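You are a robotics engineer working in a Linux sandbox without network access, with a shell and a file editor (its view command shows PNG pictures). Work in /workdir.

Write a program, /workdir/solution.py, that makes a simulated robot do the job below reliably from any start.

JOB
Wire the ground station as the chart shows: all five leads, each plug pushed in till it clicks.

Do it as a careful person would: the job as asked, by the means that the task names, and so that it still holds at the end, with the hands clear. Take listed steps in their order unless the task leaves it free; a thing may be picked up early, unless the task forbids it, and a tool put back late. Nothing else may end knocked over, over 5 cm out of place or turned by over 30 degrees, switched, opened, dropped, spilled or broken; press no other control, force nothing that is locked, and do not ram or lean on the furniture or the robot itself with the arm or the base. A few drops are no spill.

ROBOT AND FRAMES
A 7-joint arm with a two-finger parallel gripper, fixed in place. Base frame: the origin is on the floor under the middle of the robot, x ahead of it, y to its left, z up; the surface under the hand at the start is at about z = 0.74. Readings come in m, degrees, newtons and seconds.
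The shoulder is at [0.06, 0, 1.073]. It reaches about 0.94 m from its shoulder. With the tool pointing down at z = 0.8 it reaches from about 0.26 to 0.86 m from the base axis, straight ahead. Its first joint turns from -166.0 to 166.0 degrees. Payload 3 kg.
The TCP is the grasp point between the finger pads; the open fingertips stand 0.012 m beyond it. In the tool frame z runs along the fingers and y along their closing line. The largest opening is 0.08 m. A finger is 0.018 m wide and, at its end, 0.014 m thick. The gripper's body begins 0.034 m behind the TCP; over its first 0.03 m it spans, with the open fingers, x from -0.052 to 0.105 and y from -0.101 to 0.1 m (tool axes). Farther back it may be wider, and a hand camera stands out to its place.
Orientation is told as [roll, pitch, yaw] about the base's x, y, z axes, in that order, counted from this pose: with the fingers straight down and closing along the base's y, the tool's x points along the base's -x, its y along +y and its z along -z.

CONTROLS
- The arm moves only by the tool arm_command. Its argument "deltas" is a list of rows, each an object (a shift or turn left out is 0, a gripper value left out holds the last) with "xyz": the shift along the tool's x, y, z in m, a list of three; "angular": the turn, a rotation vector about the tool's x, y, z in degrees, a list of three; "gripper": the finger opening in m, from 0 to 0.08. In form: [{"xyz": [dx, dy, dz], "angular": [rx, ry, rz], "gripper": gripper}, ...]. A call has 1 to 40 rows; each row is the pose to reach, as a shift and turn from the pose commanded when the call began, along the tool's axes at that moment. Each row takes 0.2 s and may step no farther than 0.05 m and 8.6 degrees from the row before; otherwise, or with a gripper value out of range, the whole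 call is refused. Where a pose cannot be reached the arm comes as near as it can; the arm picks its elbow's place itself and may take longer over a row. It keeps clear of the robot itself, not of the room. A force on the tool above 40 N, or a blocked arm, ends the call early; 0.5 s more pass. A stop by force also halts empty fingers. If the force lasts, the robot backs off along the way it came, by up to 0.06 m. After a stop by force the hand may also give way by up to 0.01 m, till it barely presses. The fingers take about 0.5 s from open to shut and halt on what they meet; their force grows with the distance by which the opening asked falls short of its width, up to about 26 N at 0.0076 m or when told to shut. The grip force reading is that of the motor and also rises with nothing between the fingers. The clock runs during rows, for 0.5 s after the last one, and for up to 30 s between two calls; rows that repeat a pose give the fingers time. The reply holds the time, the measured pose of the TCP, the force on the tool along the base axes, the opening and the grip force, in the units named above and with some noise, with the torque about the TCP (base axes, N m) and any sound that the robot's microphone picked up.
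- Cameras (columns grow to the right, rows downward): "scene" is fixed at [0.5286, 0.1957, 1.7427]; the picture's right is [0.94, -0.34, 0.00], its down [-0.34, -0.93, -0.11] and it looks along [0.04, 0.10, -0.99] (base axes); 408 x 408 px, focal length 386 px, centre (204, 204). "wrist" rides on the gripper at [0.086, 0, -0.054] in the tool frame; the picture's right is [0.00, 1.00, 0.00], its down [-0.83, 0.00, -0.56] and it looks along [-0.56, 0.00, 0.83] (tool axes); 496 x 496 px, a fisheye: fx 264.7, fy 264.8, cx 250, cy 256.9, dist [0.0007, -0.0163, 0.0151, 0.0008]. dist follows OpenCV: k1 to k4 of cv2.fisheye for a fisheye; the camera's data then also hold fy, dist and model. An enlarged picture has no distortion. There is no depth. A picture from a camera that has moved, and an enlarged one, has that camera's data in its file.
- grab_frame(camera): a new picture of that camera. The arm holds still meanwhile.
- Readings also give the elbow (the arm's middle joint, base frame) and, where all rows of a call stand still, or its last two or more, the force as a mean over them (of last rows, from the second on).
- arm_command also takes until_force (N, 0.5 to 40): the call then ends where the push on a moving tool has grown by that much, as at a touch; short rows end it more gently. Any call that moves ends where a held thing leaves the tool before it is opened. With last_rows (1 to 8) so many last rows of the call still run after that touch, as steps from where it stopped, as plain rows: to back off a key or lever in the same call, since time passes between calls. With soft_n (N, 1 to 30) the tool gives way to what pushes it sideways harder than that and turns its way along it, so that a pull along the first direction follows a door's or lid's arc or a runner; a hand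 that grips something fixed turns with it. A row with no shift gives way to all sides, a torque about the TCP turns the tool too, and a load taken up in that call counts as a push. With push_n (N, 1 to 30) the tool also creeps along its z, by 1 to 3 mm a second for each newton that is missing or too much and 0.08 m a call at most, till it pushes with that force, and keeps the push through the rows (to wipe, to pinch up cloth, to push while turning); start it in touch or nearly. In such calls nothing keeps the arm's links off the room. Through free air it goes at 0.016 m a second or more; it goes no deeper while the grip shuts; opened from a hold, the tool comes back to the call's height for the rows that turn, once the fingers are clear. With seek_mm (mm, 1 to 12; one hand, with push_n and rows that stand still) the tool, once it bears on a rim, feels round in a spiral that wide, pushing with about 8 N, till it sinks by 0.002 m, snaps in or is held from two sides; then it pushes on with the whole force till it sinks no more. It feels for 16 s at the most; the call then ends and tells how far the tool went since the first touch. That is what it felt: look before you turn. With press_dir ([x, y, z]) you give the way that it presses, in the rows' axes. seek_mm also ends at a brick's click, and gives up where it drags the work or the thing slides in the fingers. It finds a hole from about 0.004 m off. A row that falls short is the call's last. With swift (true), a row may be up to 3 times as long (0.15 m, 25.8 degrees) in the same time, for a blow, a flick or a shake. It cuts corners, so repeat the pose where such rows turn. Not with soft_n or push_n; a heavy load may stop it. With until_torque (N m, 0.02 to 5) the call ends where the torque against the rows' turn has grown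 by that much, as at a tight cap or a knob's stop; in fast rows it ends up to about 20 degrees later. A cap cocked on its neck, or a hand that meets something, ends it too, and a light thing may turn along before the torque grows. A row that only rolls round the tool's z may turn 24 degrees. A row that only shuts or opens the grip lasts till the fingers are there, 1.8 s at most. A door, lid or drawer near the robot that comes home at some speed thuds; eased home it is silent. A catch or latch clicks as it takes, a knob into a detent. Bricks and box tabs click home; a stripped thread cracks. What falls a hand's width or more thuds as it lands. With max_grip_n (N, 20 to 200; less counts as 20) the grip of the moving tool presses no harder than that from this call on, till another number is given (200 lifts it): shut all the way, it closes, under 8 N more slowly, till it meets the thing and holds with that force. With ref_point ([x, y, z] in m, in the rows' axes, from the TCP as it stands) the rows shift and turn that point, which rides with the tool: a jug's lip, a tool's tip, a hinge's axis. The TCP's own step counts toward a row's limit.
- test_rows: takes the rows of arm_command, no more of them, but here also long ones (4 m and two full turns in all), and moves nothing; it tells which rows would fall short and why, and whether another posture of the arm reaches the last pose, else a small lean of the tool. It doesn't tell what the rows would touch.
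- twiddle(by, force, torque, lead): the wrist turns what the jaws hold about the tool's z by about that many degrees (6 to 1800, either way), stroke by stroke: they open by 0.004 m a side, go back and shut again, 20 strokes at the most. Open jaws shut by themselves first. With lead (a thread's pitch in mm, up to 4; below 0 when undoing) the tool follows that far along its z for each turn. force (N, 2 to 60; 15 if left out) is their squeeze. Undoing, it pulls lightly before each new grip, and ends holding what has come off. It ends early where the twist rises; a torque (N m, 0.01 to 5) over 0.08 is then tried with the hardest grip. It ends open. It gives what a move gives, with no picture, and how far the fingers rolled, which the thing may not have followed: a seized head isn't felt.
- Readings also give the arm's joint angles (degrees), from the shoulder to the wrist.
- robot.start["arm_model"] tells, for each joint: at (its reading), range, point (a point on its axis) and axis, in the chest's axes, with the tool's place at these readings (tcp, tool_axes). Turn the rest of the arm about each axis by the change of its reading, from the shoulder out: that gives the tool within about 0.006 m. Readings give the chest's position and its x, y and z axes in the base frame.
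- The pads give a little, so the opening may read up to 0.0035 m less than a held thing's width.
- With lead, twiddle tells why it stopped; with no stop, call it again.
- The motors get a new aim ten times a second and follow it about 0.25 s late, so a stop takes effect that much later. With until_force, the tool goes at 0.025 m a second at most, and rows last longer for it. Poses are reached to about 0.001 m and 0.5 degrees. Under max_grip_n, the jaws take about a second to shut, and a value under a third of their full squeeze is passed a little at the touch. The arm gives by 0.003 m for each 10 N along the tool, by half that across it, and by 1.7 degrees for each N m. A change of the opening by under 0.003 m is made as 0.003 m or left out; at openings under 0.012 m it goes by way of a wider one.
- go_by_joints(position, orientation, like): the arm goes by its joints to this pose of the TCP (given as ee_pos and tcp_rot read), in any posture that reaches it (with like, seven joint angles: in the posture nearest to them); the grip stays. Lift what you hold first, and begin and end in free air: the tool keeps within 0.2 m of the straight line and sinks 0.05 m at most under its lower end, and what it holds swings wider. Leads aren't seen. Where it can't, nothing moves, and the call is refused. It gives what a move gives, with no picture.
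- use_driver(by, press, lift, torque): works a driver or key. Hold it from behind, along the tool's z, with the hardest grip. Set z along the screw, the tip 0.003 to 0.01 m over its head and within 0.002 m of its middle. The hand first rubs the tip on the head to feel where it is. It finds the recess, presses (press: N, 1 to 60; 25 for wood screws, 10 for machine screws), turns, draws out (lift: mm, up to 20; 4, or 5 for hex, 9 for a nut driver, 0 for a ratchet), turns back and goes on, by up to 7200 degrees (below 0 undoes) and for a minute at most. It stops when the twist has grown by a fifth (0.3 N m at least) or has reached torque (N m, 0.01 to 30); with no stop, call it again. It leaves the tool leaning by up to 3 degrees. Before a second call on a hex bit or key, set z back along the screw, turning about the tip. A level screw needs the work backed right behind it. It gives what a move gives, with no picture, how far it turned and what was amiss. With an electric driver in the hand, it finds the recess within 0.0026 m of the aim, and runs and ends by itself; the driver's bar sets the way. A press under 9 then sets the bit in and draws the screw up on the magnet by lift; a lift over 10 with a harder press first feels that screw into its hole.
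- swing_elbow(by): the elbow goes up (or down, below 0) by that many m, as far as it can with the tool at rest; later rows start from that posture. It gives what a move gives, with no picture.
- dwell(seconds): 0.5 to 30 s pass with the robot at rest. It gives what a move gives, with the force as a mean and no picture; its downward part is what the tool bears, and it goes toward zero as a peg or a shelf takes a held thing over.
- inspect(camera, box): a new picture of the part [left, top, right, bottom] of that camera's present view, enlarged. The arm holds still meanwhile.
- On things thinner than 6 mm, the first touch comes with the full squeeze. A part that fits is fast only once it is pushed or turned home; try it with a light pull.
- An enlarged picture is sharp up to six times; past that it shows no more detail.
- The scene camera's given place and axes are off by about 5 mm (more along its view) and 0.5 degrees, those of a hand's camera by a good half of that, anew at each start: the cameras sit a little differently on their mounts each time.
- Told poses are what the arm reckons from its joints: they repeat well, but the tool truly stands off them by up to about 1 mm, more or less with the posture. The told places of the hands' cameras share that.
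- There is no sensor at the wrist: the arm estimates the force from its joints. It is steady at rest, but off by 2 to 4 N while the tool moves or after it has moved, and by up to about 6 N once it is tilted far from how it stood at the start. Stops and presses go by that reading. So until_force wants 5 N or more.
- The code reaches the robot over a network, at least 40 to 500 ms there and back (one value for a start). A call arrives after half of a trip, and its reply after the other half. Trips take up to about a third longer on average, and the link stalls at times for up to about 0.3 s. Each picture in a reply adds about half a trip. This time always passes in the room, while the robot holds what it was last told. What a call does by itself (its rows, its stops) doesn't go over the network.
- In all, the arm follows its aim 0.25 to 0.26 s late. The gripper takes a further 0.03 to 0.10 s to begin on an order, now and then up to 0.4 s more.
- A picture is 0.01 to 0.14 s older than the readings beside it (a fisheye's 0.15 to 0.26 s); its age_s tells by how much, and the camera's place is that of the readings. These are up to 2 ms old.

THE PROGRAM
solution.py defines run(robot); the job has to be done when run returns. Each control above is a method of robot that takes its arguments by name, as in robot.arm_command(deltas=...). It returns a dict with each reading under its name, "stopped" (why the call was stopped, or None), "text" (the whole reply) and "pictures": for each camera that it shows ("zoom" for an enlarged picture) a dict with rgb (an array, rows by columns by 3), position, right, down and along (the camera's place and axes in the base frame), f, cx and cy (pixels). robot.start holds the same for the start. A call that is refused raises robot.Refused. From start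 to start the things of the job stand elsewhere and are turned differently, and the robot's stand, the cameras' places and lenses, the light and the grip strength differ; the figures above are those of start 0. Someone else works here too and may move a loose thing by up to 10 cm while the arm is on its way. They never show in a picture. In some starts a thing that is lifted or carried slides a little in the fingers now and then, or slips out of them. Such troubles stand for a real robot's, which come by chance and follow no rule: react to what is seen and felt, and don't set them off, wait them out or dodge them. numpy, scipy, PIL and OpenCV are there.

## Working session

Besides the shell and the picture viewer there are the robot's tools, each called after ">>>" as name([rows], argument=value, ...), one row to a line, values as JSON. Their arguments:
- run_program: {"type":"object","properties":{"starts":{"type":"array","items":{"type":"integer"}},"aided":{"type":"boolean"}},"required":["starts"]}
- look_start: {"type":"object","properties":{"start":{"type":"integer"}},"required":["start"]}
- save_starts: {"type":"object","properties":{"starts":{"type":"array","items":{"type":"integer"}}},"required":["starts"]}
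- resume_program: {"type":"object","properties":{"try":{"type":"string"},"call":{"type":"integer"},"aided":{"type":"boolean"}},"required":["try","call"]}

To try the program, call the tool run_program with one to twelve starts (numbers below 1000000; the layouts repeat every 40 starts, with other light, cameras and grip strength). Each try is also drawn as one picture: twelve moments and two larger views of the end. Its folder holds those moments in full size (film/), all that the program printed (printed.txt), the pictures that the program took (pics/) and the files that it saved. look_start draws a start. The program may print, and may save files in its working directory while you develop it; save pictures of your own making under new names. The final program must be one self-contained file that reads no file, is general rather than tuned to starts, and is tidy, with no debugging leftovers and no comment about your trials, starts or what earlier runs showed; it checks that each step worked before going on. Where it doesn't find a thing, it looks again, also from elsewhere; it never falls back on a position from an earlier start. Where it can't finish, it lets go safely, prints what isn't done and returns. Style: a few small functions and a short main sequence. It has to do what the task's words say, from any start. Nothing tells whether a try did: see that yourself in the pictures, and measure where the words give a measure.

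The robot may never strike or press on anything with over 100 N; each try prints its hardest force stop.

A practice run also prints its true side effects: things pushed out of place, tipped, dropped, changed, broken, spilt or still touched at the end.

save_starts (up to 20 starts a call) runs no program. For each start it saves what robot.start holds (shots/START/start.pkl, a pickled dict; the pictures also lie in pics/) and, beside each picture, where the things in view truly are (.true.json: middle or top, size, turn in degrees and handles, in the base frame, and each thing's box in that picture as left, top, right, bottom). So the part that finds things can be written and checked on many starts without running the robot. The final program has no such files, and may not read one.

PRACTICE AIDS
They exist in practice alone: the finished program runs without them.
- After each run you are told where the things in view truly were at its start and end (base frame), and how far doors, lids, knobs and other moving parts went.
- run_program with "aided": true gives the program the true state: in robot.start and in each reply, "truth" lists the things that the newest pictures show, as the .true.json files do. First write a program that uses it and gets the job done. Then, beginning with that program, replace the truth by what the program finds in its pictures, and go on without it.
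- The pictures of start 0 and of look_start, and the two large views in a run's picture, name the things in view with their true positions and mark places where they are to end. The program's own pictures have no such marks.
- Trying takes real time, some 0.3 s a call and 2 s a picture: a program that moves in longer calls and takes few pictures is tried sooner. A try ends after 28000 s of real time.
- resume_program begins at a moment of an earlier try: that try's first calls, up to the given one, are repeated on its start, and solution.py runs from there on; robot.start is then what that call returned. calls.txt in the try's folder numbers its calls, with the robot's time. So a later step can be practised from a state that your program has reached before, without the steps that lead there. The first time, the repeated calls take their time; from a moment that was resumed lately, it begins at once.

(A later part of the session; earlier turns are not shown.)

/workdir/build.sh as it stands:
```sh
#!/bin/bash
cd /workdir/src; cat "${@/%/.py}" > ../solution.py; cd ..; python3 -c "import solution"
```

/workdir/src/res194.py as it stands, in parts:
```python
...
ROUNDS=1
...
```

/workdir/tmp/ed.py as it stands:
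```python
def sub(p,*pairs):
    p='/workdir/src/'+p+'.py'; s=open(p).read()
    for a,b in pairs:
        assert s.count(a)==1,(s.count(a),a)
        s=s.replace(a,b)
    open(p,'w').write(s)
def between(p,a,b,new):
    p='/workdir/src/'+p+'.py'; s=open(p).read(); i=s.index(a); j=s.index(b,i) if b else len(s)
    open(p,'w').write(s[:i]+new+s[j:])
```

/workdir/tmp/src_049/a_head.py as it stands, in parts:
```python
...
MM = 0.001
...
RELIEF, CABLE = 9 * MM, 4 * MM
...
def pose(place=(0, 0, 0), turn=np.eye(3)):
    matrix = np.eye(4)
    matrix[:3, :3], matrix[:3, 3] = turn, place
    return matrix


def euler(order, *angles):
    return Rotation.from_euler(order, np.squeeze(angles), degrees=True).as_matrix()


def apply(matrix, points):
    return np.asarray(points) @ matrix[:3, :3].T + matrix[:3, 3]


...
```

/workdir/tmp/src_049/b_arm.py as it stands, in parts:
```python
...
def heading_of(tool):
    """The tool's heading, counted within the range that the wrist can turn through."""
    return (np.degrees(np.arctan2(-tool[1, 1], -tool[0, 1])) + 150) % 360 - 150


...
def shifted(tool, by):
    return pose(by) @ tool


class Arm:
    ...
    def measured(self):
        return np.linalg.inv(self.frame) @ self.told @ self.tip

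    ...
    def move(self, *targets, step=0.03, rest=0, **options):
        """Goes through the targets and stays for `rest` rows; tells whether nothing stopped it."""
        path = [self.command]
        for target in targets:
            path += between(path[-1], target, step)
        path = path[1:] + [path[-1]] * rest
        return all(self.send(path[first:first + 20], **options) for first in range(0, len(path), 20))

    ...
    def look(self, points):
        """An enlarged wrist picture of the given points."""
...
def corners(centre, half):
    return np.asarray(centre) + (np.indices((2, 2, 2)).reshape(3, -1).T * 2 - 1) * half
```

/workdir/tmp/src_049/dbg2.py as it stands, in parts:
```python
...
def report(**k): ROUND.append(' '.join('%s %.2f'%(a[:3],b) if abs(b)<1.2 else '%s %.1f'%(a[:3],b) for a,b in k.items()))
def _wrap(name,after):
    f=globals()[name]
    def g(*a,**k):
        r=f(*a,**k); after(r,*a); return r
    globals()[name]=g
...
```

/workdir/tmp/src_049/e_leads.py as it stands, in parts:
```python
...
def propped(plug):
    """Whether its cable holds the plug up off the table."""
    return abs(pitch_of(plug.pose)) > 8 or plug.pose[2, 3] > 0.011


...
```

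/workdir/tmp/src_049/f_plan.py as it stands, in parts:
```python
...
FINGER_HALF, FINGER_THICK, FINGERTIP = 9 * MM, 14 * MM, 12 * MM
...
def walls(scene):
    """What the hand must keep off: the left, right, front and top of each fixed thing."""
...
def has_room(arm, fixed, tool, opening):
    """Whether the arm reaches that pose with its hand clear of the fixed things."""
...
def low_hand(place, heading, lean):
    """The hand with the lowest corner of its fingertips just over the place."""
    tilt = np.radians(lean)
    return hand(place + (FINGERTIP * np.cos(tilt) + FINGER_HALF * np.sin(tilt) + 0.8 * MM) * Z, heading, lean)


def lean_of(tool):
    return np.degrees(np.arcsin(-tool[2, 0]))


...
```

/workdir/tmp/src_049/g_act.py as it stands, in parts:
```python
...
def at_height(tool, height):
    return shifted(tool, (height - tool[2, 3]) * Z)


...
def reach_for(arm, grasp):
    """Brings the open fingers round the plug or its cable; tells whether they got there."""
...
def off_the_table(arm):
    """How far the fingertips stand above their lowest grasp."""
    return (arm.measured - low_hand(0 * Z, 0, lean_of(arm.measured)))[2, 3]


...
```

```bash
cd /workdir && cat src/g_act.py
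```

```text
# ---------------------------------------------------------------- handling the plugs

CARRY_Z, ROUNDS = 0.066, 60
# Where to feel for a socket's mouth, in millimetres across and up from the first guess.
PROBES = [(0, 0), (0, 1.5), (0, -1.5), (1.3, 0), (-1.3, 0), (0, 3), (0, -3)]


def at_height(tool, height):
    return shifted(tool, (height - tool[2, 3]) * Z)


def let_go(arm, width):
    """Opens the fingers and takes the hand up."""
    arm.move(arm.command, rest=1, grip=min(width + 0.012, 0.08))
    arm.move(at_height(arm.command, max(arm.command[2, 3], 0.09)), step=0.015)


def reach_for(arm, grasp):
    """Brings the open fingers round the plug or its cable; tells whether they got there."""
    above = at_height(grasp.entry, max(grasp.entry[2, 3] + 0.018, 0.056))
    if not arm.move(at_height(grasp.entry, 0.1), above, rest=1, step=0.04, grip=grasp.opening):
        return False
    arm.trim(above, 0.5 * MM)
    lag = arm.command[:3, 3] - above[:3, 3]
    level = max(grasp.entry[2, 3], grasp.tool[2, 3] + 2.5 * MM)
    for target, step in ((at_height(grasp.entry, level), 3), (at_height(grasp.tool, level), 3), (grasp.tool, 1.3)):
        if not any(arm.move(shifted(target, lag), step=step * MM, until_force=9) for _ in range(2)):
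            break
    return np.linalg.norm((arm.measured - grasp.tool)[:3, 3]) < 5.5 * MM


def shut_on(arm, width):
    """Shuts the fingers; tells whether they hold something that wide."""
    if not arm.move(arm.command, grip=0):
        arm.move(arm.command, grip=0)
    return -2.5 * MM < arm.gap - width < 0.5 * MM


def off_the_table(arm):
    """How far the fingertips stand above their lowest grasp."""
    return (arm.measured - low_hand(0 * Z, 0, lean_of(arm.measured)))[2, 3]


def flatten(arm, plug):
    """Holds a propped plug lightly and presses it flat on the table."""
    low = arm.command
    on_its_nose = 3 * MM - (plug.kind.body / 2 + plug.kind.nose + 3 * MM) * plug.pose[2, 1]
    arm.move(at_height(low, max(max(plug.pose[2, 3], on_its_nose) + FINGERTIP - 4 * MM, low[2, 3])))
    arm.move(arm.command, grip=plug.kind.width - 1.5 * MM)
    for force in (16, 20, 24):
        arm.move(at_height(low, FINGERTIP - 5 * MM), step=0.002, until_force=force)
        report(flat=arm.measured[2, 3] / MM, gap=(arm.gap - plug.kind.width) / MM, f=arm.reading['wrist_force'][2])
        if off_the_table(arm) < 1.5 * MM:
            break
    arm.move(at_height(arm.command, arm.measured[2, 3]))


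def take(arm, grasp):
    """Takes hold of a loose plug or its cable; tells whether that worked."""
    if not reach_for(arm, grasp):
        return False
    if propped(grasp.plug) and not grasp.by_cable:
        flatten(arm, grasp.plug)
    return shut_on(arm, CABLE if grasp.by_cable else grasp.plug.kind.width)


def lying_in_hand(arm, plug):
    """The plug as the shut fingers have lined it up: level, and on the table or on a cable."""
    tool, height = arm.measured, plug.kind.height / 2
    turn = euler('z', heading_of(tool))
    along = (plug.pose - tool)[:3, 3] @ turn[:, 1]
    if plug.pose[2, 3] > height + 3 * MM and not propped(plug):
        height = plug.pose[2, 3]
    return plug._replace(pose=at_height(pose(tool[:3, 3] + along * turn[:, 1], turn), height))


def back_out(arm, scene, plug, entry):
    """Draws the held plug back from under any cable that its nose would take along."""
    across, along, height = apply(np.linalg.inv(plug.pose), scene.points).T
    tip = plug.kind.body / 2 + plug.kind.nose
    behind = np.where(scene.colours == plug.colour, 0.01, (entry - plug.pose)[:3, 3] @ plug.pose[:3, 1])
    over = ((abs(across) < plug.kind.width / 2 + 3 * MM) & (along < tip + 4 * MM) & (along > behind)
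            & (height > np.where(np.isin(scene.colours, (plug.colour, 'white', 'black')), 15 * MM, 4 * MM)))
    if over.sum() >= 15:
        far = tip + 8 * MM - np.percentile(along[over], 10)
        report(back=far / MM)
        raised = shifted(arm.command, 3 * MM * Z)
        arm.move(raised, shifted(raised, -far * plug.pose[:3, 1] * (1, 1, 0)), step=0.004, until_force=7)


def look_at_held(arm, plug):
    return LeadView(arm.look(apply(plug.pose, corners((0, 0, -0.004), (0.02, 0.028, 0.012)))))


def held_alone(arm, plug):
    """Whether a picture shows the plug between the fingers, with no other lead across its front."""
    view = look_at_held(arm, plug)
    front = silhouette(view, [plug_parts(plug.kind)[0] * (1, 0.7, 1) + 6 * MM * Y], plug.pose)
    shares = {colour: cv2.mean(layer, front)[0] for colour, layer in zip(COLOURS, view.colours)}
    own = shares.pop(plug.colour)
    shares.pop('black', None)
    report(own=own, other=max(shares.values()))
    return own > 0.3 and max(shares.values()) < 0.1


def has_slipped(arm, plug):
    """Whether the plug has left the fingers, or a picture shows its tail sunk out of them."""
    kind, step = plug.kind, 0.5 * MM
    flanks = grid(np.array([0, -kind.body, -kind.height]) / 2, X, np.array([-0.37, 0.37]) * kind.width,
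                  -Z, np.arange(20) * step)
    own = look_at_held(arm, plug).likeness(apply(plug.pose, flanks))[COLOURS.index(plug.colour)]
    report(sag=np.nansum(own.min(1)) * step / MM)
    return arm.gap < kind.width - 3 * MM or np.nansum(own.min(1)) * step > 4.5 * MM


def press(arm, home):
    """Pushes firmly towards the tool's pose `home` and past it, then eases off."""
    arm.move(shifted(home, 11 * MM * Y), step=1.2 * MM, until_force=23)
    report(pushed=(arm.measured - home)[1, 3] / MM)
    arm.move(shifted(arm.command, (arm.measured - arm.command)[1, 3] * Y))


def push_once(arm, kind, home):
    """Pushes the held plug at its socket; `home` is the tool's pose with the plug in."""
    before = shifted(home, -(kind.nose + 4 * MM) * Y)
    arm.move(before, step=0.01, rest=1)
    arm.trim(before)
    lag = arm.command[:3, 3] - before[:3, 3]
    arm.move(shifted(arm.command, 2 * MM * Y))
    first = len(arm.heard)
    if kind.round:
        arm.move(shifted(home, lag - (kind.nose - 5 * MM) * Y), step=0.8 * MM, until_force=11)
        report(depth=(arm.measured - home)[1, 3] / MM)
    if not kind.round or (arm.measured - home)[1, 3] > 1.3 * MM - kind.nose:
        press(arm, shifted(home, lag))
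    return arm.heard[first:][-1:] == ['snap']


def push_in(arm, socket, home):
    """Tries the tool's pose `home`, then places round about it, till the plug clicks or slips."""
    plug, nose = seated(socket), socket.kind.nose
    for across, up in PROBES:
        arm.move(shifted(home, (0, -nose - 0.026, 0.012)), step=0.012, rest=1)
        if has_slipped(arm, plug._replace(pose=arm.measured @ np.linalg.inv(home) @ plug.pose)):
            break
        if push_once(arm, socket.kind, shifted(home, MM * (across * X + up * Z))):
            return True
        gave_way = (arm.measured - home)[1, 3] > -MM
        arm.move(shifted(arm.command, (home - arm.command)[1, 3] * Y - (nose + 0.008) * Y), step=0.01)
        if gave_way:
            break
    return False


def lay_down(arm, target, width):
    """Sets what is held down at the tool's pose `target`."""
    arm.move(at_height(arm.command, CARRY_Z), at_height(target, CARRY_Z), step=0.005, until_force=9)
    arm.move(at_height(arm.command, target[2, 3] + MM), step=0.004, until_force=9)
    let_go(arm, width)


def draw_clear(arm, scene, plug, start, tries):
    """Draws a plug, which the tool took at `start`, to a place with more room.

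    A cable that lies on others is lifted over them, unless the fingers' gap tells of two strands.
    """
    lift = start[2, 3] > 0.0155 and arm.gap < CABLE - 0.95 * MM
    target = parking(arm, scene, plug, start, tries, not lift)
    low = low_hand(target[:3, 3] * (1, 1, 0) + 0.004 * Z, heading_of(target), lean_of(target))
    if lift:
        report(lift=1)
        lay_down(arm, low, arm.gap)
    else:
        arm.move(at_height(arm.command, start[2, 3] + 0.004), low, step=0.004, until_force=7)
        let_go(arm, arm.gap)


def plug_in(arm, scene, grasp, socket, tries):
    """Takes a loose plug to its socket; tells whether it clicked home."""
    if not take(arm, grasp):
        let_go(arm, grasp.opening - 0.012)
        return False
    start = arm.measured
    if grasp.by_cable:
        draw_clear(arm, scene, grasp.plug, start, tries)
        return False
    plug = lying_in_hand(arm, grasp.plug)
    held = np.linalg.inv(start) @ plug.pose
    aslant = propped(grasp.plug) and off_the_table(arm) > 2 * MM
    back_out(arm, scene, plug, grasp.entry)
    if aslant or not held_alone(arm, plug._replace(pose=arm.measured @ held)):
        draw_clear(arm, scene, plug, start, tries)
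        return False
    home = seated(socket).pose @ np.linalg.inv(held)
    if (arm.move(at_height(arm.command, CARRY_Z), at_height(shifted(home, -0.08 * Y), CARRY_Z), step=0.018)
            and push_in(arm, socket, home)):
        let_go(arm, socket.kind.width)
        return True
    if arm.gap > 2 * MM:
        lay_down(arm, parking(arm, scene, plug, start, tries, False), socket.kind.width)
    else:
        let_go(arm, socket.kind.width)
    return False


def push_again(arm, socket, anew):
    """Takes the plug that is in the socket and presses it home; `anew`, it draws it out first."""
    lean = next((lean for lean in (0, 3, 6, 10) if arm.overreach(hand(mouth(socket), 0, lean))[0] < 0), 13)
    home = hand(seated(socket).pose[:3, 3] + (0, -3 * MM, 4 * MM), 0, lean)
    tool = shifted(home, -2 * MM * Y)
    taken = (reach_for(arm, Grasp(0, seated(socket), tool, tool, socket.kind.width + 0.014, False))
             and shut_on(arm, socket.kind.width))
    if taken and not anew:
        press(arm, arm.command)
    elif taken:
        arm.move(shifted(arm.command, -(socket.kind.nose + 6 * MM) * Y), step=0.005)
        if not push_in(arm, socket, home):
            lay_down(arm, low_hand((socket.x, -0.11, 0), 0, lean), socket.kind.width)
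            return False
    let_go(arm, socket.kind.width)
    return taken


# ---------------------------------------------------------------- the job

# How far out a latched plug may seem before it is pressed again, and how far it counts as out if unseen.
EASED, ASKEW = 1.9 * MM, 8 * MM


def look_over(arm, shift, bare, last):
    """What lies where. In the `last` check, a plug counts as out of place only if a second look agrees."""
    sounds, views = len(arm.heard), scan(arm, shift)
    while len(arm.heard) > sounds:
        sounds, views = len(arm.heard), scan(arm, shift)
    scene = make_out(views, bare)
    if last and max(scene.outs.values()) > EASED:
        again = make_out(scan(arm, shift - 0.01), bare)
        scene.outs.update({socket: min(scene.outs[socket], again.outs[socket]) for socket in SOCKETS})
    return scene


def still_home(scene, clicked, renewed, heard):
    """Of the sockets whose plugs have clicked, those that have kept them.

    Every snap is one more plug at home and every pop one fewer; the pictures tell which it was.
    """
    kept = sorted(clicked, key=lambda socket: scene.outs[socket] - 6 * MM * renewed.count(socket))
    return kept[:max(heard.count('snap') - heard.count('pop'), 0)]


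def needs_press(socket, out, presses):
    """Whether a latched plug has eased out. The red and black ones show too poorly to go without a press."""
    return out > EASED + 4 * MM * presses or (socket.colour in ('red', 'black') and not presses)


def wire(arm, clicked):
    """Plugs in one end after another, looking the table over each time; `clicked` lists the sockets done."""
    tried, renewed, pressed, bare, blind = [], [], [], None, 0
    for turn in range(ROUNDS + 1):
        scene = look_over(arm, (0, 0.012, -0.012)[turn % 3] + 0.02 * blind, bare, len(clicked) == len(SOCKETS))
        clicked[:], bare = still_home(scene, clicked, renewed, arm.heard), None
        scene.outs.update({socket: min(scene.outs[socket], ASKEW) for socket in clicked})
        eased = [socket for socket in clicked if needs_press(socket, scene.outs[socket], pressed.count(socket))]
        hanging = [socket for socket in SOCKETS if scene.outs[socket] < np.inf and socket not in clicked]
        if (len(clicked) == len(SOCKETS) and not eased) or blind == 4 or turn == ROUNDS:
            return
        if len(clicked) == len(SOCKETS):
            pressed += eased
            for socket in eased:
                if not push_again(arm, socket, False) and scene.outs[socket] == ASKEW:
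                    clicked.remove(socket)
        elif hanging:
            renewed.append(min(hanging, key=renewed.count))
            if push_again(arm, renewed[-1], True):
                clicked.append(renewed[-1])
            else:
                bare = renewed[-1]
        else:
            plugs = scene.plugs + (lost_ends(scene) if blind % 2 else [])
            grasp, socket = choose(arm, scene._replace(plugs=plugs), tried)
            blind = 0 if grasp else blind + 1
            if grasp and plug_in(arm, scene, grasp, socket, sum(fits(old.plug, socket) for old in tried)):
                clicked.append(socket)
            elif grasp:
                tried.append(grasp)


def run(robot):
    arm, clicked = Arm(robot), []
    try:
        if find_station(arm):
            wire(arm, clicked)
        else:
            print('The ground station was not found.')
    except robot.Refused as refusal:
        print(f'The robot refused a call: {refusal}')
        let_go(arm, arm.gap)
    for socket in SOCKETS:
        if socket not in clicked:
            print(f'Not done: the {socket.colour} lead is not plugged into {socket.name}.')
    print(f'{len(clicked)} of {len(SOCKETS)} plugs have clicked home.')
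```

```bash
cd /workdir && ./final.sh; cat src/xroll.py src/res194.py src/res231.py src/dbg.py src/dbg2.py src/verbose.py src/quiet.py; cat tmp/t_hi.py; cat tmp/ed.py; cat tmp/mkres.py
```

```text
1179 solution.py

def peek(arm, plug, tag):
    v = arm.look(apply(plug.pose, corners((0, 0, -0.004), (0.02, 0.028, 0.012))))
    print(tag, 'gap %.1f' % (arm.gap * 1e3), 'F', arm.reading['wrist_force'], 'ff', arm.reading['finger_force'], 'z %.1f' % (arm.measured[2, 3] * 1e3))


def rolled(tool, centre, angle):
    return centre @ pose(turn=euler('y', angle)) @ np.linalg.inv(centre) @ tool


def wire(arm, clicked):
    clicked += SOCKETS
    scene = look_over(arm, 0, None, False)
    grasp, socket = choose(arm, scene, [])
    plug = grasp.plug
    reach_for(arm, grasp)
    peek(arm, plug, 'open')
    low = arm.command
    side = euler('z', heading_of(low)) @ X
    centre = pose(low[:3, 3] * (1, 1, 0) + 6.6 * MM * Z, euler('z', heading_of(low)))
    for grip, drag, up, tilt in TESTS:
        print(grip, drag, up, tilt)
        high = at_height(low, low[2, 3] + up * MM)
        arm.move(rolled(high, centre, -tilt), rest=1)
        arm.move(arm.command, grip=grip * MM, rest=1)
        peek(arm, plug, 'light')
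        arm.move(shifted(high, 3 * MM * side - 1.0 * MM * Z), shifted(low, -1.5 * MM * Z + drag * MM * side), step=0.0015, until_force=20)
        peek(arm, plug._replace(pose=shifted(plug.pose, drag * MM * side)), 'pressed')
        arm.move(at_height(arm.command, arm.measured[2, 3]))
        arm.move(arm.command, grip=0)
        peek(arm, plug._replace(pose=shifted(plug.pose, drag * MM * side)), 'shut')
        arm.move(shifted(arm.command, 3 * MM * Z), shifted(low, 3 * MM * Z), low, step=0.003)
        arm.move(arm.command, grip=0.022, rest=2)
        peek(arm, plug, 'released')
    let_go(arm, 0.013)
TESTS = [(13, 25, 3.8, 0), (13, 25, 3.8, 10), (13.5, 25, 4.5, 10), (12.2, 25, 4.5, 10)]


def find_station(arm):
    arm.calibrate(np.array([[0.7072769790551885, 0.7069365411523588, -4.101348874510924e-05, 0.3509366452807485], [-0.7069365399638455, 0.707276980244331, 4.0992766609548306e-05, 0.6606929325292631], [5.798718110814569e-05, 6.936945979189109e-10, 0.9999999983187438, 0.7389889663000984], [0.0, 0.0, 0.0, 1.0]]),np.array([[0.99999991037532, -0.00039709660502350763, 0.0001468456263253566, 0.00024321394968457443], [0.000397871023380315, 0.9999858130783631, -0.005311811428647755, -0.001266968546957093], [-0.00014473424075312212, 0.005311869378197981, 0.9999858814481873, -0.006672894329793426], [0.0, 0.0, 0.0, 1.0]]),np.array([[1.0, 0.0, 0.0, -0.0011026438597661248], [0.0, 1.0, 0.0, 0.0007796751270611644], [0.0, 0.0, 1.0, 0.00041307349302216386], [0.0, 0.0, 0.0, 1.0]])); NOTE['cal']=(0,0)
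    arm.move(at_height(arm.command,0.15)); return True
ROUNDS=1
_run0=_run
def _run(robot):
    robot.start=dict(robot.dwell(seconds=0.5),pictures=robot.grab_frame(camera='wrist')['pictures']); _run0(robot)
_home=still_home
def still_home(scene,clicked,renewed,heard):
    if NOTE['round']==0:
        clicked=[s for s in SOCKETS if scene.outs[s]<np.inf]; heard+=['snap']*len(clicked)
    return _home(scene,clicked,renewed,heard)


def find_station(arm):
    arm.calibrate(np.array([[0.7086782839475467, 0.7055317517034568, 0.00019287149167407784, 0.35043384348534107], [-0.7055317255751953, 0.7086783101931735, -0.00019201207138067088, 0.658552813045363], [-0.00027215445587343615, -2.1710918063762253e-09, 0.9999999629659755, 0.738987608968583], [0.0, 0.0, 0.0, 1.0]]),np.array([[0.999995650602077, 0.0027953698506495146, -0.0009405765928692262, 0.0017471431815921647], [-0.0027947049464763798, 0.9999958445363094, 0.0007074845410282847, 0.002630983155111005], [0.0009425503652931372, -0.0007048528298398598, 0.9999993073904089, 0.0022190692276119798], [0.0, 0.0, 0.0, 1.0]]),np.array([[1.0, 0.0, 0.0, 0.0006206973189821315], [0.0, 1.0, 0.0, -0.0008571841695828469], [0.0, 0.0, 1.0, 0.00102557765736791], [0.0, 0.0, 0.0, 1.0]])); NOTE['cal']=(0,0)
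    arm.move(at_height(arm.command,0.15)); return True
ROUNDS=1
_run0=_run
def _run(robot):
    robot.start=dict(robot.dwell(seconds=0.5),pictures=robot.grab_frame(camera='wrist')['pictures']); _run0(robot)
_home=still_home
def still_home(scene,clicked,renewed,heard):
    if NOTE['round']==0:
        clicked=[s for s in SOCKETS if scene.outs[s]<np.inf]; heard+=['snap']*len(clicked)
    return _home(scene,clicked,renewed,heard)

# ---- development only
import pickle, time
LOG=[]; _look=Arm.look; _send=Arm.send; _adjust=adjust; _sight=sight_sockets
def _truth(arm,T):
    out=[]
    for t in T or []:
        if 'plug' in t['name']:
            yaw=np.degrees(np.arctan2(arm.frame[1,0],arm.frame[0,0]))
            out.append(dict(colour=t['name'].split()[0],c=apply(np.linalg.inv(arm.frame),t['centre']),heading=(t['yaw']-yaw+180)%360-180,tilt=t['tilt'],size=t['size']))
    return out
class Spy:
    def __init__(s,robot): s._r=robot; s.start=robot.start; s.Refused=robot.Refused; s.n=0; s.truth=None; s.arm=None
    def __getattr__(s,name):
        def call(**kw):
            r=getattr(s._r,name)(**kw); s.n+=1
            if r.get('pictures'): s.truth=r.get('truth')
            return r
        return call
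def look(arm,points):
    import sys
    v=_look(arm,points)
    LOG.append(dict(n=arm.robot.n,tag=sys._getframe(1).f_code.co_name,frame=arm.frame.copy(),mount=arm.mount.copy(),tool=arm.measured,gap=arm.gap,truth=_truth(arm,arm.robot.truth),note=dict(NOTE)))
    return v
NOTE={}
Arm.look=look
HEARD=[]
def send(arm,path,grip=None,**o):
    ok=_send(arm,path,grip,**o)
    for l in arm.reading['text'].splitlines():
        if l.startswith('heard') and l!='heard: snap': ROUND.append('<%s@%d>'%(l[7:],arm.robot.n))
    st=arm.reading['stopped']
    if st and 'as much as was asked' not in st: print('   !! call',arm.robot.n,st[:150],arm.reading['wrist_force'])
    elif 'out of reach' in arm.reading['text']: print('   !! reach',arm.robot.n,[l for l in arm.reading['text'].splitlines() if 'out of reach' in l][0][44:])
    elif ok and np.linalg.norm(arm.measured[:3,3]-path[-1][:3,3])>0.009: print('   !! short',arm.robot.n,arm.measured[:3,3]-path[-1][:3,3])
    return ok
Arm.send=send
def adjust(arm,s):
    e=_adjust(arm,s); NOTE['cal']=(len(s),e); SIGHT[:]=[(p,t,{k:v for k,v in pic.items() if k!='rgb'},px) for p,t,pic,px in s]; return e
SIGHT=[]
def dump():
    pickle.dump(LOG,open('log.pkl','wb')); pickle.dump(SIGHT,open('sight.pkl','wb'))
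np.set_printoptions(suppress=True,precision=4,legacy='1.25')

# ---- development only
ROUND=[]; SCENES=[]
def report(**k): ROUND.append(' '.join('%s %.2f'%(a[:3],b) if abs(b)<1.2 else '%s %.1f'%(a[:3],b) for a,b in k.items()))
def _wrap(name,after):
    f=globals()[name]
    def g(*a,**k):
        r=f(*a,**k); after(r,*a); return r
    globals()[name]=g
def _scene(r,views,bare):
    NOTE['round']=NOTE.get('round',-1)+1; SCENES.append(dict(points=r.points.astype(np.float32),colours=r.colours,plugs=[(p.colour,tuple(p.kind),p.pose,p.score) for p in r.plugs],outs=list(r.outs.values()),n=LOG[-1]['n']))
_wrap('make_out',_scene)
def _choose(r,arm,scene,tried):
    g,s=r
    if g is None: print('   nothing to take; plugs',[(p.colour,(p.pose[:3,3]*1e3).round(),round(p.score,2)) for p in scene.plugs]); return
    p=g.plug; d=apply(np.linalg.inv(p.pose),g.tool[:3,3])*1e3; e=(g.entry-g.tool)[:3,3]*1e3
    SCENES[-1]['grasp']=(g.tool,g.entry,g.opening)
    ROUND.append('%d %s (%d,%d,%.0f) h%d s%.2f c%.1f%s'%(SOCKETS.index(s),p.colour[:3],*p.pose[:3,3]*1e3,yaw_of(p.pose),p.score,g.cost,' CABLE' if g.by_cable else '')+(' p%d'%round(pitch_of(p.pose)) if abs(pitch_of(p.pose))>3 else '')+' a%d'%round(d[1])+(' m%d'%round(heading_of(g.tool)-yaw_of(p.pose)) if abs(heading_of(g.tool)-yaw_of(p.pose))>1 else '')+(' l%d'%round(lean_of(g.tool)) if lean_of(g.tool)>1 else '')+(' z%.0f'%(g.tool[2,3]*1e3) if g.tool[2,3]>0.015 else '')+(' e(%d,%d,%d)'%tuple(e) if e.any() else ''))
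_wrap('choose',_choose)
_wrap('take',lambda r,arm,g: ROUND.append('| dz %.1f F%.0f gap %.1f%s |'%((arm.measured-g.tool)[2,3]*1e3,arm.reading['wrist_force'][2],(arm.gap-(CABLE if g.by_cable else g.plug.kind.width))*1e3,'' if r else ' MISS')))
_wrap('parking',lambda r,arm,sc,p,t,n,d: ROUND.append('park (%d,%d)'%tuple(apply(r@np.linalg.inv(t),p.pose[:3,3])[:2]*1e3)))
def _done(r,arm,*a):
    LINES.append(('r%d n%d '%(NOTE['round'],SCENES[-1]['n'])+' '.join(ROUND)+(' OK' if r else ' --'),r and not any(x[0]=='<' for x in ROUND) and sum(x.startswith('dep') for x in ROUND)<=1 and sum(x.startswith('pus') for x in ROUND)==1)); ROUND.clear()
    if VERBOSE or not LINES[-1][1]: print(LINES[-1][0])
LINES=[]
_wrap('plug_in',_done); _wrap('push_again',lambda r,arm,s,anew:(ROUND.insert(0,('AGAIN' if anew else 'PRESS')+' %d out %.1f'%(SOCKETS.index(s),SCENES[-1]['outs'][SOCKETS.index(s)]*1e3)),_done(r,arm)))
_run=run
def run(robot):
    robot=Spy(robot); t0=time.time()
    try: _run(robot)
    finally:
        dump(); pickle.dump(SCENES,open('scenes.pkl','wb')); open('lines.txt','w').write('\n'.join(l for l,_ in LINES))
        print('rounds',len(LINES),'cal %d %.2f'%(NOTE['cal'][0],NOTE['cal'][1]*1e3),'outs',np.round(np.array(SCENES[-1]['outs'])*1e3,1).tolist() if SCENES else '','real',round(time.time()-t0))

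_check=held_alone
def held_alone(arm,plug):
    NOTE['plug']=(plug.colour,tuple(plug.kind),plug.pose); r=_check(arm,plug); LOG[-1]['tag']='check_hold'; return r
VERBOSE=True
VERBOSE=False
from rv import *
import json,os
d=rundir('050_start231'); L=runlog(rundir('051_start231')); frame,mount=L[-1]['frame'],L[-1]['mount']
fs=sorted(glob.glob(d+'/pics/*_zoom.json'),key=lambda f:int(os.path.basename(f).split('_')[0]))
R=[]
for f in fs:
    j=json.load(open(f)); n=int(os.path.basename(f).split('_')[0])
    if n>31 and j['position'][2]>0.93:
        if not R or len(R[-1])==6: R.append([])
        R[-1].append(f[:-5]+'.png')
desc=lambda ps:[(p.colour[:3],*(p.pose[:3,3]*1e3).round().astype(int).tolist(),'h%d p%d s%.2f'%(yaw_of(p.pose),pitch_of(p.pose),p.score)) for p in ps]
for k in map(int,sys.argv[1:]):
    views=[LeadView(View(load(f),frame,mount)) for f in R[k]]
    t=time.time(); sc=make_out(views,None); print(k,'outs',[round(o*1e3,1) for o in sc.outs.values()][:4],desc(sc.plugs),'%.1fs'%(time.time()-t))
    field = grid(np.array([0.3, -0.15, 0]), X, span(0.38, MM), Y, span(0.15, MM))
    cables = {c: sc.points[sc.colours == c] for c in COLOURS}; floor=np.zeros(field.shape[:2],bool)
    for h in (15,25,35):
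        t=time.time(); print('    ',h,desc(find_plugs(views,field+h*MM*Z,floor,cables,[s for s in SOCKETS if sc.outs[s]==np.inf])),'%.1fs'%(time.time()-t))
def sub(p,*pairs):
    p='/workdir/src/'+p+'.py'; s=open(p).read()
    for a,b in pairs:
        assert s.count(a)==1,(s.count(a),a)
        s=s.replace(a,b)
    open(p,'w').write(s)
def between(p,a,b,new):
    p='/workdir/src/'+p+'.py'; s=open(p).read(); i=s.index(a); j=s.index(b,i) if b else len(s)
    open(p,'w').write(s[:i]+new+s[j:])
# usage: mkres.py RUN NROUNDS -> src/res.py, a harness that goes on from a resumed moment
from rv import *
d=rundir(sys.argv[1]); L=runlog(d); S=[Sighting(*s) for s in pickle.load(open(d+'/sight.pkl','rb'))]
class A:
    frame=L[-1]['frame']
    def calibrate(s,f,m,t): s.frame,s.mount,s.tip=f,m,t
a=A(); adjust(a,S)
open('src/res.py','w').write('''

def find_station(arm):
    arm.calibrate(np.array(%r),np.array(%r),np.array(%r)); NOTE['cal']=(0,0)
    arm.move(at_height(arm.command,0.15)); return True
ROUNDS=%d
_run0=_run
def _run(robot):
    robot.start=dict(robot.dwell(seconds=0.5),pictures=robot.grab_frame(camera='wrist')['pictures']); _run0(robot)
_home=still_home
def still_home(scene,clicked,renewed,heard):
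    if NOTE['round']==0:
        clicked=[s for s in SOCKETS if scene.outs[s]<np.inf]; heard+=['snap']*len(clicked)
    return _home(scene,clicked,renewed,heard)
'''%(a.frame.tolist(),a.mount.tolist(),a.tip.tolist(),int(sys.argv[2])))
```

```bash
cd /workdir && cat src/c_station.py src/d_survey.py; ls runs | tail -40; nproc
```

```text
# ---------------------------------------------------------------- finding the station

def box_colours(rgb):
    """How much each pixel looks like the top of each of the four boxes."""
    red, green, blue = np.moveaxis(rgb, -1, 0)
    total = red + green + blue + 30
    seen = total > 45
    plain = ramp(blue / (np.maximum(red, green) + 5), 0.75, 0.9) * seen
    return {'red': ramp((red - np.maximum(green, blue)) / total, 0.15, 0.3),
            'green': ramp((green - np.maximum(red, blue)) / total, 0.02, 0.07),
            'grey': plain * ramp(total, 620, 520),
            'black': plain * ramp(total, 450, 330)}


def box_stencil(colour, yaw, step):
    """Weights that reward a box's colour on its top and punish it just behind and beside it."""
    offsets = span(0.3, step)
    local = grid(0, X, offsets, Y, offsets) @ euler('z', yaw) + (0.228, 0, 0)
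    left, right = BOXES[colour]
    beyond = np.maximum(np.maximum(left - local[..., 0], local[..., 0] - right),
                        local[..., 1] - BOX_DEPTH)
    top = (beyond < 0) & (local[..., 1] > 0)
    rim = (beyond > 0) & (beyond < 0.03) & (local[..., 1] > 0)
    if colour in ('red', 'green'):
        return (top / top.sum() - 0.7 * rim / rim.sum()).astype(np.float32)
    return (0.4 * top / top.sum()).astype(np.float32)


def find_boxes(views, centre, half, step, yaws):
    """The score and frame of the best match of the row of boxes, facing the robot."""
    points = grid(np.array([*centre[:2], TABLE + BOX_TOP]), X, span(half, step), Y, span(half, step))
    looks = [box_colours(view.sample(points)) for view in views]
    maps = {colour: np.mean([look[colour] for look in looks], 0, np.float32) for colour in BOXES}
    best = (0, None)
    for yaw in yaws:
        turn = euler('z', yaw)
        score = sum(cv2.filter2D(maps[colour], -1, box_stencil(colour, yaw, step),
                                 borderType=cv2.BORDER_CONSTANT) for colour in BOXES)
        score[points @ turn[:, 1] < 0.3] = 0
        if score.max() > best[0]:
            middle = points[np.unravel_index(score.argmax(), score.shape)]
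            best = (score.max(), pose(middle - turn @ (0.228, 0, BOX_TOP), turn))
    return best


# A known point, on the station or (with the tool's pose) on the hand, and where a picture shows it.
Sighting = namedtuple('Sighting', 'point tool picture pixel')
PAD_CORNER = np.array([9, 9.4, 9.7]) * MM


def mouth(socket):
    return np.array([socket.x, 0, SOCKET_Z])


def bezel_match(view, socket, reach, step):
    """How well the socket's white bezel fits at each shift within `reach` on the boxes' front."""
    width, height = socket.kind.bezel
    across, down = span(width / 2 + 2 * MM, step)[None], span(height / 2 + 2 * MM, step)[:, None]
    outside = (np.hypot(across, down) - width / 2 if socket.kind.round
               else np.maximum(abs(across) - width / 2, abs(down) - height / 2))
    bezel = ramp(outside, 0.3 * MM, -0.3 * MM) * ramp(outside, -3.6 * MM, -2.8 * MM)
    front = view.sample(grid(mouth(socket), X, span(across.max() + reach, step),
                             Z, span(down.max() + reach, step)))
    return cv2.matchTemplate(front.min(2), bezel.astype(np.float32), cv2.TM_CCOEFF_NORMED)


def peak(score, step):
    """Where a map of shifts along x and z peaks, between its cells."""
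    row, column = np.clip(np.unravel_index(score.argmax(), score.shape), 1, len(score) - 2)
    fine = [0.5 * (a - c) / min(a - 2 * b + c, -1e-6)
            for a, b, c in (score[row, column - 1:column + 2], score[row - 1:row + 2, column])]
    across, up = (np.array([column, row]) + np.clip(fine, -1, 1) - len(score) // 2) * step
    return across * X + up * Z


def sight_sockets(view, sockets, reach):
    """A sighting of each of the sockets whose bezel shows clearly."""
    shift = peak(sum(np.maximum(bezel_match(view, socket, reach, 0.5 * MM), 0) ** 2
                     for socket in sockets), 0.5 * MM)
    near = copy.copy(view)
    near.eye = view.eye - shift
    scores = [(socket, bezel_match(near, socket, 4 * MM, 0.2 * MM)) for socket in sockets]
    return [Sighting(mouth(socket), None, view.picture,
                     near.project(mouth(socket) + peak(score, 0.2 * MM)))
            for socket, score in scores if score.max() > 0.78]


def sight_fingers(arm, gap):
    """Sightings of the corners at the fingertips where the dark pads meet the white fingers."""
    arm.move(arm.command, rest=3, grip=gap)
    tool, step, sightings = arm.told, 0.2 * MM, []
    tips = corners(PAD_CORNER * (1, 0, 1), (0, gap / 2 + 0.024, 0.012))
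    picture = arm.look(apply(arm.measured, tips)).picture
    view = View(picture, tool, arm.mount)
    across, down = np.meshgrid(span(6 * MM, step), span(6 * MM, step))
    pattern = np.where((down > 0) | (across > 4.8 * MM), 0.5, across > 0).astype(np.float32)
    for side in (-1, 1):
        corner = (PAD_CORNER + arm.gap / 2 * Y) * (1, side, 1)
        seen = view.sample(grid(corner, side * Y, span(14 * MM, step), Z, span(14 * MM, step)))
        score = cv2.matchTemplate(seen.mean(2), pattern, cv2.TM_CCOEFF_NORMED)
        outward, _, deeper = peak(score, step)
        if score.max() > 0.7:
            sightings.append(Sighting(corner, tool, picture,
                                      view.project(corner + (0, side * outward, deeper))))
    return sightings


def adjust(arm, sightings):
    """Fits the station's frame, the camera's mount and the fingers' place; gives the misfit."""
    def unpack(x):
        shift, turn, camera_shift, camera_turn, fingers = x.reshape(5, 3)
        frame = pose(arm.frame[:3, 3] + shift * MM, euler('xyz', turn + (0, 0, yaw_of(arm.frame))))
        return frame, pose(camera_shift * MM, euler('xyz', camera_turn)), pose(fingers * MM)

    def misfit(x):
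        frame, mount, tip = unpack(x)
        errors = []
        for point, tool, picture, pixel in sightings:
            view = View(picture, frame if tool is None else tool @ tip, mount)
            scale = np.linalg.norm(point - view.eye) / picture['f'] / MM
            errors += list((view.project(point) - pixel) * scale * (1 if tool is None else 3))
        spread = np.array([30, 30, 30, 0.02, 0.1, 5, 4, 4, 4, 0.4, 0.4, 0.4, 1, 1, 1])
        return np.array([*errors, *(0.2 * x / spread), 0.2 * (frame[2, 3] - TABLE) / MM])

    fit = least_squares(misfit, np.zeros(15), loss='soft_l1', f_scale=0.4)
    arm.calibrate(*unpack(fit.x))
    return np.sqrt(np.mean(fit.fun[:2 * len(sightings)] ** 2)) * MM


def survey(arm):
    """Looks at the sockets from several sides, to fix their places and the camera's mount."""
    arm.move(hand((0.225, -0.12, 0.24)), rest=2, grip=0.08)
    whole = View(arm.robot.grab_frame(camera='wrist')['pictures']['wrist'])
    score, frame = find_boxes([whole], apply(arm.frame, (0.228, 0, 0)), 0.36, 0.004,
                              yaw_of(arm.frame) + np.arange(-12, 13))
    if score < 1.3:
        return False
    arm.calibrate(frame, np.eye(4), np.eye(4))
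    arm.move(hand((0.225, -0.15, 0.09), 0, -15))
    fingers = sight_fingers(arm, 0.06) + sight_fingers(arm, 0.02)
    arm.move(arm.command, grip=0.08)
    sightings = []
    for x, heading, lean in [(0.225, 0, 25), (0.06, 0, 25), (0.06, 25, 0), (0.06, -25, 0),
                             (0.19, 25, 0), (0.27, -25, 0), (0.39, 0, 25), (0.39, 25, 5),
                             (0.39, -25, 5)]:
        place = (x, 0, 0.09 + 0.001 * lean) - 0.055 * euler('z', heading) @ Y
        arm.move(arm.within_reach(hand(place, heading, lean)), rest=2)
        sockets = [socket for socket in SOCKETS if abs(socket.x - x) < 0.09]
        view = arm.look([corners(mouth(socket), (0.015, 0, 0.015)) for socket in sockets])
        sightings += sight_sockets(view, sockets, 0.008 if len(sightings) > 4 else 0.02)
        error = adjust(arm, sightings + fingers) if sightings else np.inf
    return len(sightings) >= 16 and len(fingers) >= 3 and error < 0.7 * MM


def find_station(arm):
    """Sets the arm's frame to the station's; looks again from higher up and round about."""
    robot, start = arm.robot, arm.measured
    views = [View(picture) for picture in robot.start['pictures'].values()]
    for swing in (0, -40, 40, None):
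        score, frame = max((find_boxes(some, (0.2, 0), 0.95, 0.008, range(-180, 180, 4))
                            for some in (views, views[:1], views[1:])), key=lambda found: found[0])
        if score > 1.0:
            arm.calibrate(frame, np.eye(4), np.eye(4))
            if survey(arm):
                return True
        if swing is not None:
            lookout = pose(0.08 * Z, euler('z', swing)) @ start
            arm.move(shifted(arm.command, 0.1 * Z), np.linalg.inv(arm.frame) @ lookout, rest=2)
            views = [View(robot.grab_frame(camera=name)['pictures'][name])
                     for name in ('scene', 'wrist')]
    return False

043_start167
043_start168
043_start169
043_start170
043_start171
043_start172
044_start174
044_start175
044_start176
044_start177
044_start178
044_start180
044_start181
044_start182
044_start183
044_start185
044_start186
044_start188
045_start188
046_start188
047_start188
048_start188
049_start188
050_start189
050_start190
050_start193
050_start194
050_start195
050_start197
050_start198
050_start199
050_start200
050_start219
050_start227
050_start231
051_start194
051_start231
052_start194
053_start194
054_start194
2
```

```bash
cd /workdir && cat runs/054_start194/printed.txt | head -60; cat runs/053_start194/printed.txt | head -40; cat tmp/rv.py; cat tmp/last.py
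```

```text
open gap 19.5 F [0.7, -0.8, 1.7] ff 0.1 z 13.3
13 25 3.8 0
light gap 14.3 F [1.4, 0.4, 0.1] ff 4.7 z 16.5
pressed gap 14.6 F [-3.8, -1.3, 5.8] ff 5.9 z 13.7
shut gap 13.8 F [0.2, -0.2, 0.1] ff 27.7 z 14.4
released gap 21.8 F [1.8, -0.4, 0.3] ff 0.0 z 13.6
13 25 3.8 10
light gap 14.6 F [1.5, -0.5, -1.3] ff 5.7 z 17.0
   !! call 35 stopped in row 16: the held thing left the tool; the commanded pose is now the measured one [-1.1, -1.6, 0.7]
pressed gap 13.0 F [-1.1, -1.6, 0.7] ff 0.8 z 15.0
shut gap 12.0 F [-1.1, -1.1, -0.3] ff 28.9 z 15.0
released gap 21.8 F [1.7, -1.1, 1.3] ff 0.1 z 14.8
13.5 25 4.5 10
light gap 14.8 F [0.6, -1.2, -0.7] ff 3.9 z 16.7
   !! call 46 stopped in row 12: the held thing left the tool; the commanded pose is now the measured one [0.3, -0.6, -0.1]
pressed gap 12.2 F [0.3, -0.6, -0.1] ff 29.2 z 13.4
shut gap 12.2 F [0.2, -0.5, 0.0] ff 28.6 z 13.5
released gap 22.1 F [1.3, -0.9, 0.7] ff 0.1 z 12.8
12.2 25 4.5 10
light gap 14.0 F [1.3, -1.8, -0.3] ff 10.4 z 17.6
   !! call 57 stopped in row 18: the held thing left the tool; the commanded pose is now the measured one [-0.2, 0.0, 0.1]
pressed gap 12.0 F [-0.2, 0.0, 0.1] ff 29.0 z 14.9
shut gap 12.0 F [0.1, -0.1, 0.3] ff 29.1 z 14.8
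released gap 21.8 F [2.1, -1.6, 0.9] ff 0.1 z 14.7
10 of 10 plugs have clicked home.
rounds 0 cal 0 0.00 outs [0.8, 0.8, 0.8, inf, 0.5, 1.2, 4.5, 0.2, 0.1, 0.7] real 168
open gap 19.8 F [0.4, -1.4, 5.0] ff 0.0 z 12.8
shut gap 13.8 F [-1.5, -0.8, 5.3] ff 29.0 z 12.9
down gap 13.8 F [2.9, -0.6, 0.3] ff 29.2 z 13.7
released gap 23.9 F [1.7, -0.7, 3.1] ff 0.0 z 12.8
   !! call 33 stopped in row 1: the force on the tool passed its limit at 40 N (the readings are from after the stop); the commanded pose is now the measured one [2.2, -1.5, 0.4]
shut gap 13.5 F [2.2, -1.5, 0.4] ff 29.2 z 12.9
down gap 13.5 F [0.8, -2.2, 5.6] ff 28.8 z 12.9
released gap 23.4 F [1.7, -1.0, 4.5] ff 0.1 z 12.9
shut gap 13.3 F [2.6, -1.7, 4.5] ff 29.5 z 12.9
   !! call 48 stopped in row 12: the force on the tool passed its limit at 40 N (the readings are from after the stop); the commanded pose is now the measured one [0.9, -1.0, 0.8]
down gap 13.0 F [0.9, -1.0, 0.8] ff 29.0 z 12.9
released gap 23.9 F [1.2, -1.2, 3.0] ff 0.0 z 12.9
shut gap 13.5 F [0.3, -0.9, 3.6] ff 29.4 z 12.8
down gap 13.3 F [0.8, -1.3, 1.6] ff 28.9 z 13.1
released gap 24.2 F [0.1, -2.0, 3.8] ff 0.0 z 13.0
10 of 10 plugs have clicked home.
rounds 0 cal 0 0.00 outs [0.5, 1.0, 0.8, inf, 0.4, 1.2, 4.5, 0.5, 0.9, 2.8] real 208
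from dev import *
import sys,time
g=lib('a_head','b_arm','c_station','d_survey','e_leads','f_plan'); globals().update({k:v for k,v in g.items() if k not in('project',)})
def rundir(r): return r if '/' in str(r) else sorted(glob.glob('runs/%s'%r if '_' in str(r) else 'runs/%03d_*'%int(r)))[0]
def views_of(ls): return [LeadView(View(load(l['file']),l['frame'],l['mount'])) for l in ls]
def rounds(d):
    L=runlog(rundir(d)); out=[]; prev=None
    for l in L:
        if l['tag']=='scan':
            if prev!='scan' or len(out[-1]['scan'])==6: out.append(dict(scan=[],other=[]))
            out[-1]['scan'].append(l)
        elif out: out[-1]['other'].append(l)
        prev=l['tag']
    return out
def outline(v,p,colour=(255,0,255),im=None,n=2):
    im=v.picture['rgb'].copy() if im is None else im
    cs,_=cv2.findContours(silhouette(v,plug_parts(p.kind)[:n],p.pose),cv2.RETR_EXTERNAL,cv2.CHAIN_APPROX_NONE); cv2.drawContours(im,cs,-1,colour,1); return im
def crop(v,im,c,half,size=300):
    u=v.project(np.array(c)); r=half*v.picture['f']/np.linalg.norm(c-v.eye)
    M=np.array([[size/2/r,0,size/2-u[0]*size/2/r],[0,size/2/r,size/2-u[1]*size/2/r]])
    return cv2.warpAffine(im,M,(size,size),flags=cv2.INTER_CUBIC)

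def show(run,ks,out='tmp/m.png',half=0.07,cols=6,size=300,at=None):
    d=rundir(run); R=rounds(d); S=pickle.load(open(d+'/scenes.pkl','rb')); ims=[]
    for k in ks:
        sc=S[k]; V=views_of(R[k]['scan'])
        c=np.array(at) if at is not None else sc['grasp'][0][:3,3]*(1,1,0.4)
        W=sorted(V,key=lambda v:abs(v.eye[0]-c[0]))[:2]
        quads=[]
        if 'grasp' in sc:
            tool,entry,op=sc['grasp']
            quads=[(apply(t,[(x*9*MM,s*(op/2+y),12*MM) for x,y in((-1,0),(1,0),(1,14*MM),(-1,14*MM))]),col) for t,col in((entry,(0,160,0)),(tool,(0,255,255))) for s in(-1,1)]
        for v in W:
            im=crop(v,v.picture['rgb'],c,half,size); u=v.project(c); r=half*v.picture['f']/np.linalg.norm(c-v.eye)
            for q,col in quads: cv2.polylines(im,[np.int32((v.project(q)-u)*size/2/r+size/2)],True,col,1)
            cv2.putText(im,'r%d'%k,(3,15),0,0.5,(255,0,255),1); ims.append(im)
        im=np.full((size,size,3),60,np.uint8); px=lambda p:np.int32((np.asarray(p)[...,:2]-c[:2])*(-1,1)*size/2/half+size/2)
        PAL=dict(yellow=(255,255,0),red=(255,0,0),white=(255,255,255),blue=(0,80,255),black=(0,255,0))
        for i in np.argsort(sc['points'][:,2]):
            p=sc['points'][i]; cv2.circle(im,tuple(px(p).tolist()),2,(np.array(PAL[sc['colours'][i]])*(0.35+0.65*min(p[2]/0.036,1))).tolist(),-1)
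        for q,col in quads: cv2.polylines(im,[px(q)],True,col,1)
        for colr,kd,P,s in sc['plugs']:
            w,l=kd[1]/2,kd[3]/2; cv2.polylines(im,[px(apply(P,[(-w,-l,0),(w,-l,0),(w,l,0),(0,l+kd[4],0),(-w,l,0)]))],True,(255,0,255),1)
        ims.append(im)
    montage(ims,out,cols)
def overview(run,k,size=(900,420)):
    V=views_of(rounds(run)[k]['scan']); V.sort(key=lambda v:v.eye[0])
    P=grid(np.array([0.25,-0.12,0.015]),-X,span(0.33,0.66/size[0]),Y,span(0.33*size[1]/size[0],0.66/size[0]))
    W=[V[0],V[2],V[4]]; near=np.argmin([abs(P[...,0]-v.eye[0]) for v in W],0)
    S=[v.sample(P) for v in W]; im=np.choose(near[...,None],S).astype(np.uint8)
    cv2.putText(im,'%s r%d'%(run,k),(3,15),0,0.5,(255,0,255),1); return im
if __name__=='__main__':
    if sys.argv[1]=='o': montage([overview(sys.argv[2],int(k)) for k in sys.argv[3:]],'tmp/m.png',2)
    else: show(sys.argv[1],[int(k) for k in sys.argv[2:]])
# montage of the last run's close-up pictures
import sys,glob,json,os,numpy as np,cv2
from dev import *
d=sorted(glob.glob('runs/*'))[-1] if len(sys.argv)<2 or sys.argv[1]=='-' else glob.glob('runs/'+sys.argv[1]+'*')[0]
L=[l for l in runlog(d) if l['tag'] not in ('scan','survey','sight_fingers')]
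S=int(sys.argv[2]) if len(sys.argv)>2 else 200
ims=[]
for l in L:
    im=cv2.resize(load(l['file'])['rgb'],(S,S),interpolation=cv2.INTER_AREA); cv2.putText(im,'%d %s'%(l['n'],l['tag'][:8]),(3,14),0,0.45,(255,0,255),1); ims.append(im)
montage(ims,'tmp/m.png',1600//S); print(d,len(ims))
```

```bash
cd /workdir/tmp && cp -r ../src src_054 && cat > e1.py <<'EOF'
from ed import *
between('g_act','def flatten(arm, plug):','def lying_in_hand', '''def press_down(arm):
    """Presses what the fingers hold on to the table."""
    low = at_height(arm.command, FINGERTIP - 5 * MM)
    for force in (16, 20, 24):
        arm.move(low, step=0.002, until_force=force)
        report(flat=arm.measured[2, 3] / MM, gap=arm.gap / MM, f=arm.reading['wrist_force'][2])
        if off_the_table(arm) < 1.5 * MM:
            break
    arm.move(at_height(arm.command, arm.measured[2, 3]))


def flatten(arm, plug):
    """Holds a propped plug lightly and presses it flat on the table."""
    on_its_nose = 3 * MM - (plug.kind.body / 2 + plug.kind.nose + 3 * MM) * plug.pose[2, 1]
    arm.move(at_height(arm.command, max(max(plug.pose[2, 3], on_its_nose) + FINGERTIP - 4 * MM, arm.command[2, 3])))
    arm.move(arm.command, grip=plug.kind.width - 1.5 * MM)
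    press_down(arm)


def on_edge(arm, kind):
    """Whether the gap of the shut fingers tells of a flat plug that its cable has rolled up on its edge."""
    return (not kind.round and kind.height - 1.5 * MM < arm.gap < kind.width + 1.6 * MM
            and not -1.8 * MM < arm.gap - kind.width < -0.25 * MM)


def roll_back(arm, scene, kind, side):
    """Rolls the held plug over by drawing it to one side along the table, in a light grip."""
    place, heading = arm.measured[:3, 3] * (1, 1, 0), heading_of(arm.measured)
    low, axis = low_hand(place, heading, lean_of(arm.command)), pose(place + kind.width / 2 * Z, euler('z', heading))
    tilted = axis @ pose(turn=euler('y', -10 * side)) @ np.linalg.inv(axis) @ shifted(low, 4.2 * MM * Z)
    path = [shifted(low, MM * (far * side * axis[:3, 0] + up * Z)) for far, up in ((3, 3.2), (22, -1.5))]
    if all(has_room(arm, walls(scene), each, kind.width + 8 * MM) for each in (tilted, *path)):
        arm.move(arm.command, grip=kind.width + 8 * MM)
        arm.move(tilted, rest=1)
        arm.move(arm.command, rest=1, grip=kind.width - 0.3 * MM)
        arm.move(*path, step=1.5 * MM, until_force=20)
        report(roll=side, gap=arm.gap / MM, z=arm.measured[2, 3] / MM)
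        arm.move(low_hand(arm.measured[:3, 3] * (1, 1, 0) + max(off_the_table(arm), 0) * Z, heading, lean_of(low)))
        shut_on(arm, kind.width)
        press_down(arm)


def take(arm, scene, grasp):
    """Takes hold of a loose plug or its cable; tells whether that worked."""
    kind = grasp.plug.kind
    if not reach_for(arm, grasp):
        return False
    if grasp.by_cable:
        return shut_on(arm, CABLE)
    if propped(grasp.plug) and not dangling(grasp):
        flatten(arm, grasp.plug)
    shut_on(arm, kind.width)
    for side in SIDES:
        if on_edge(arm, kind) and not dangling(grasp):
            report(edge=arm.gap / MM)
            roll_back(arm, scene, kind, side)
    return holds(arm, kind.width) and not on_edge(arm, kind)


''')
sub('g_act',('''def shut_on(arm, width):
    """Shuts the fingers; tells whether they hold something that wide."""
    if not arm.move(arm.command, grip=0):
        arm.move(arm.command, grip=0)
    return -2.5 * MM < arm.gap - width < 0.5 * MM
''','''def holds(arm, width):
    return -2.5 * MM < arm.gap - width < 0.5 * MM


def shut_on(arm, width):
    """Shuts the fingers; tells whether they hold something that wide."""
    if not arm.move(arm.command, grip=0):
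        arm.move(arm.command, grip=0)
    return holds(arm, width)
'''),('if not take(arm, grasp):','if not take(arm, scene, grasp):'),('CARRY_Z, ROUNDS = 0.066, 60\n','CARRY_Z, ROUNDS = 0.066, 60\nSIDES = (1, -1)\n'),
('def take(arm, scene, grasp):','def dangling(grasp):\n    return grasp.tool[2, 3] > 0.019\n\n\ndef take(arm, scene, grasp):'))
sub('dbg2',("_wrap('take',lambda r,arm,g:","_wrap('take',lambda r,arm,sc,g:"))
EOF
python3 e1.py; cd ..; cat > src/xs.py <<'EOF'
SIDES=(-1,1)
_rb=roll_back
def roll_back(arm,scene,kind,side):
    pk=lambda: arm.look(apply(pose(arm.measured[:3,3]*(1,1,0.4),euler('z',heading_of(arm.measured))),corners((0,0,-0.004),(0.02,0.028,0.012))))
    pk(); _rb(arm,scene,kind,side); pk()
EOF
./build.sh a_head b_arm c_station d_survey e_leads f_plan g_act dbg dbg2 verbose res194 xs
```

```text
(no output)
```

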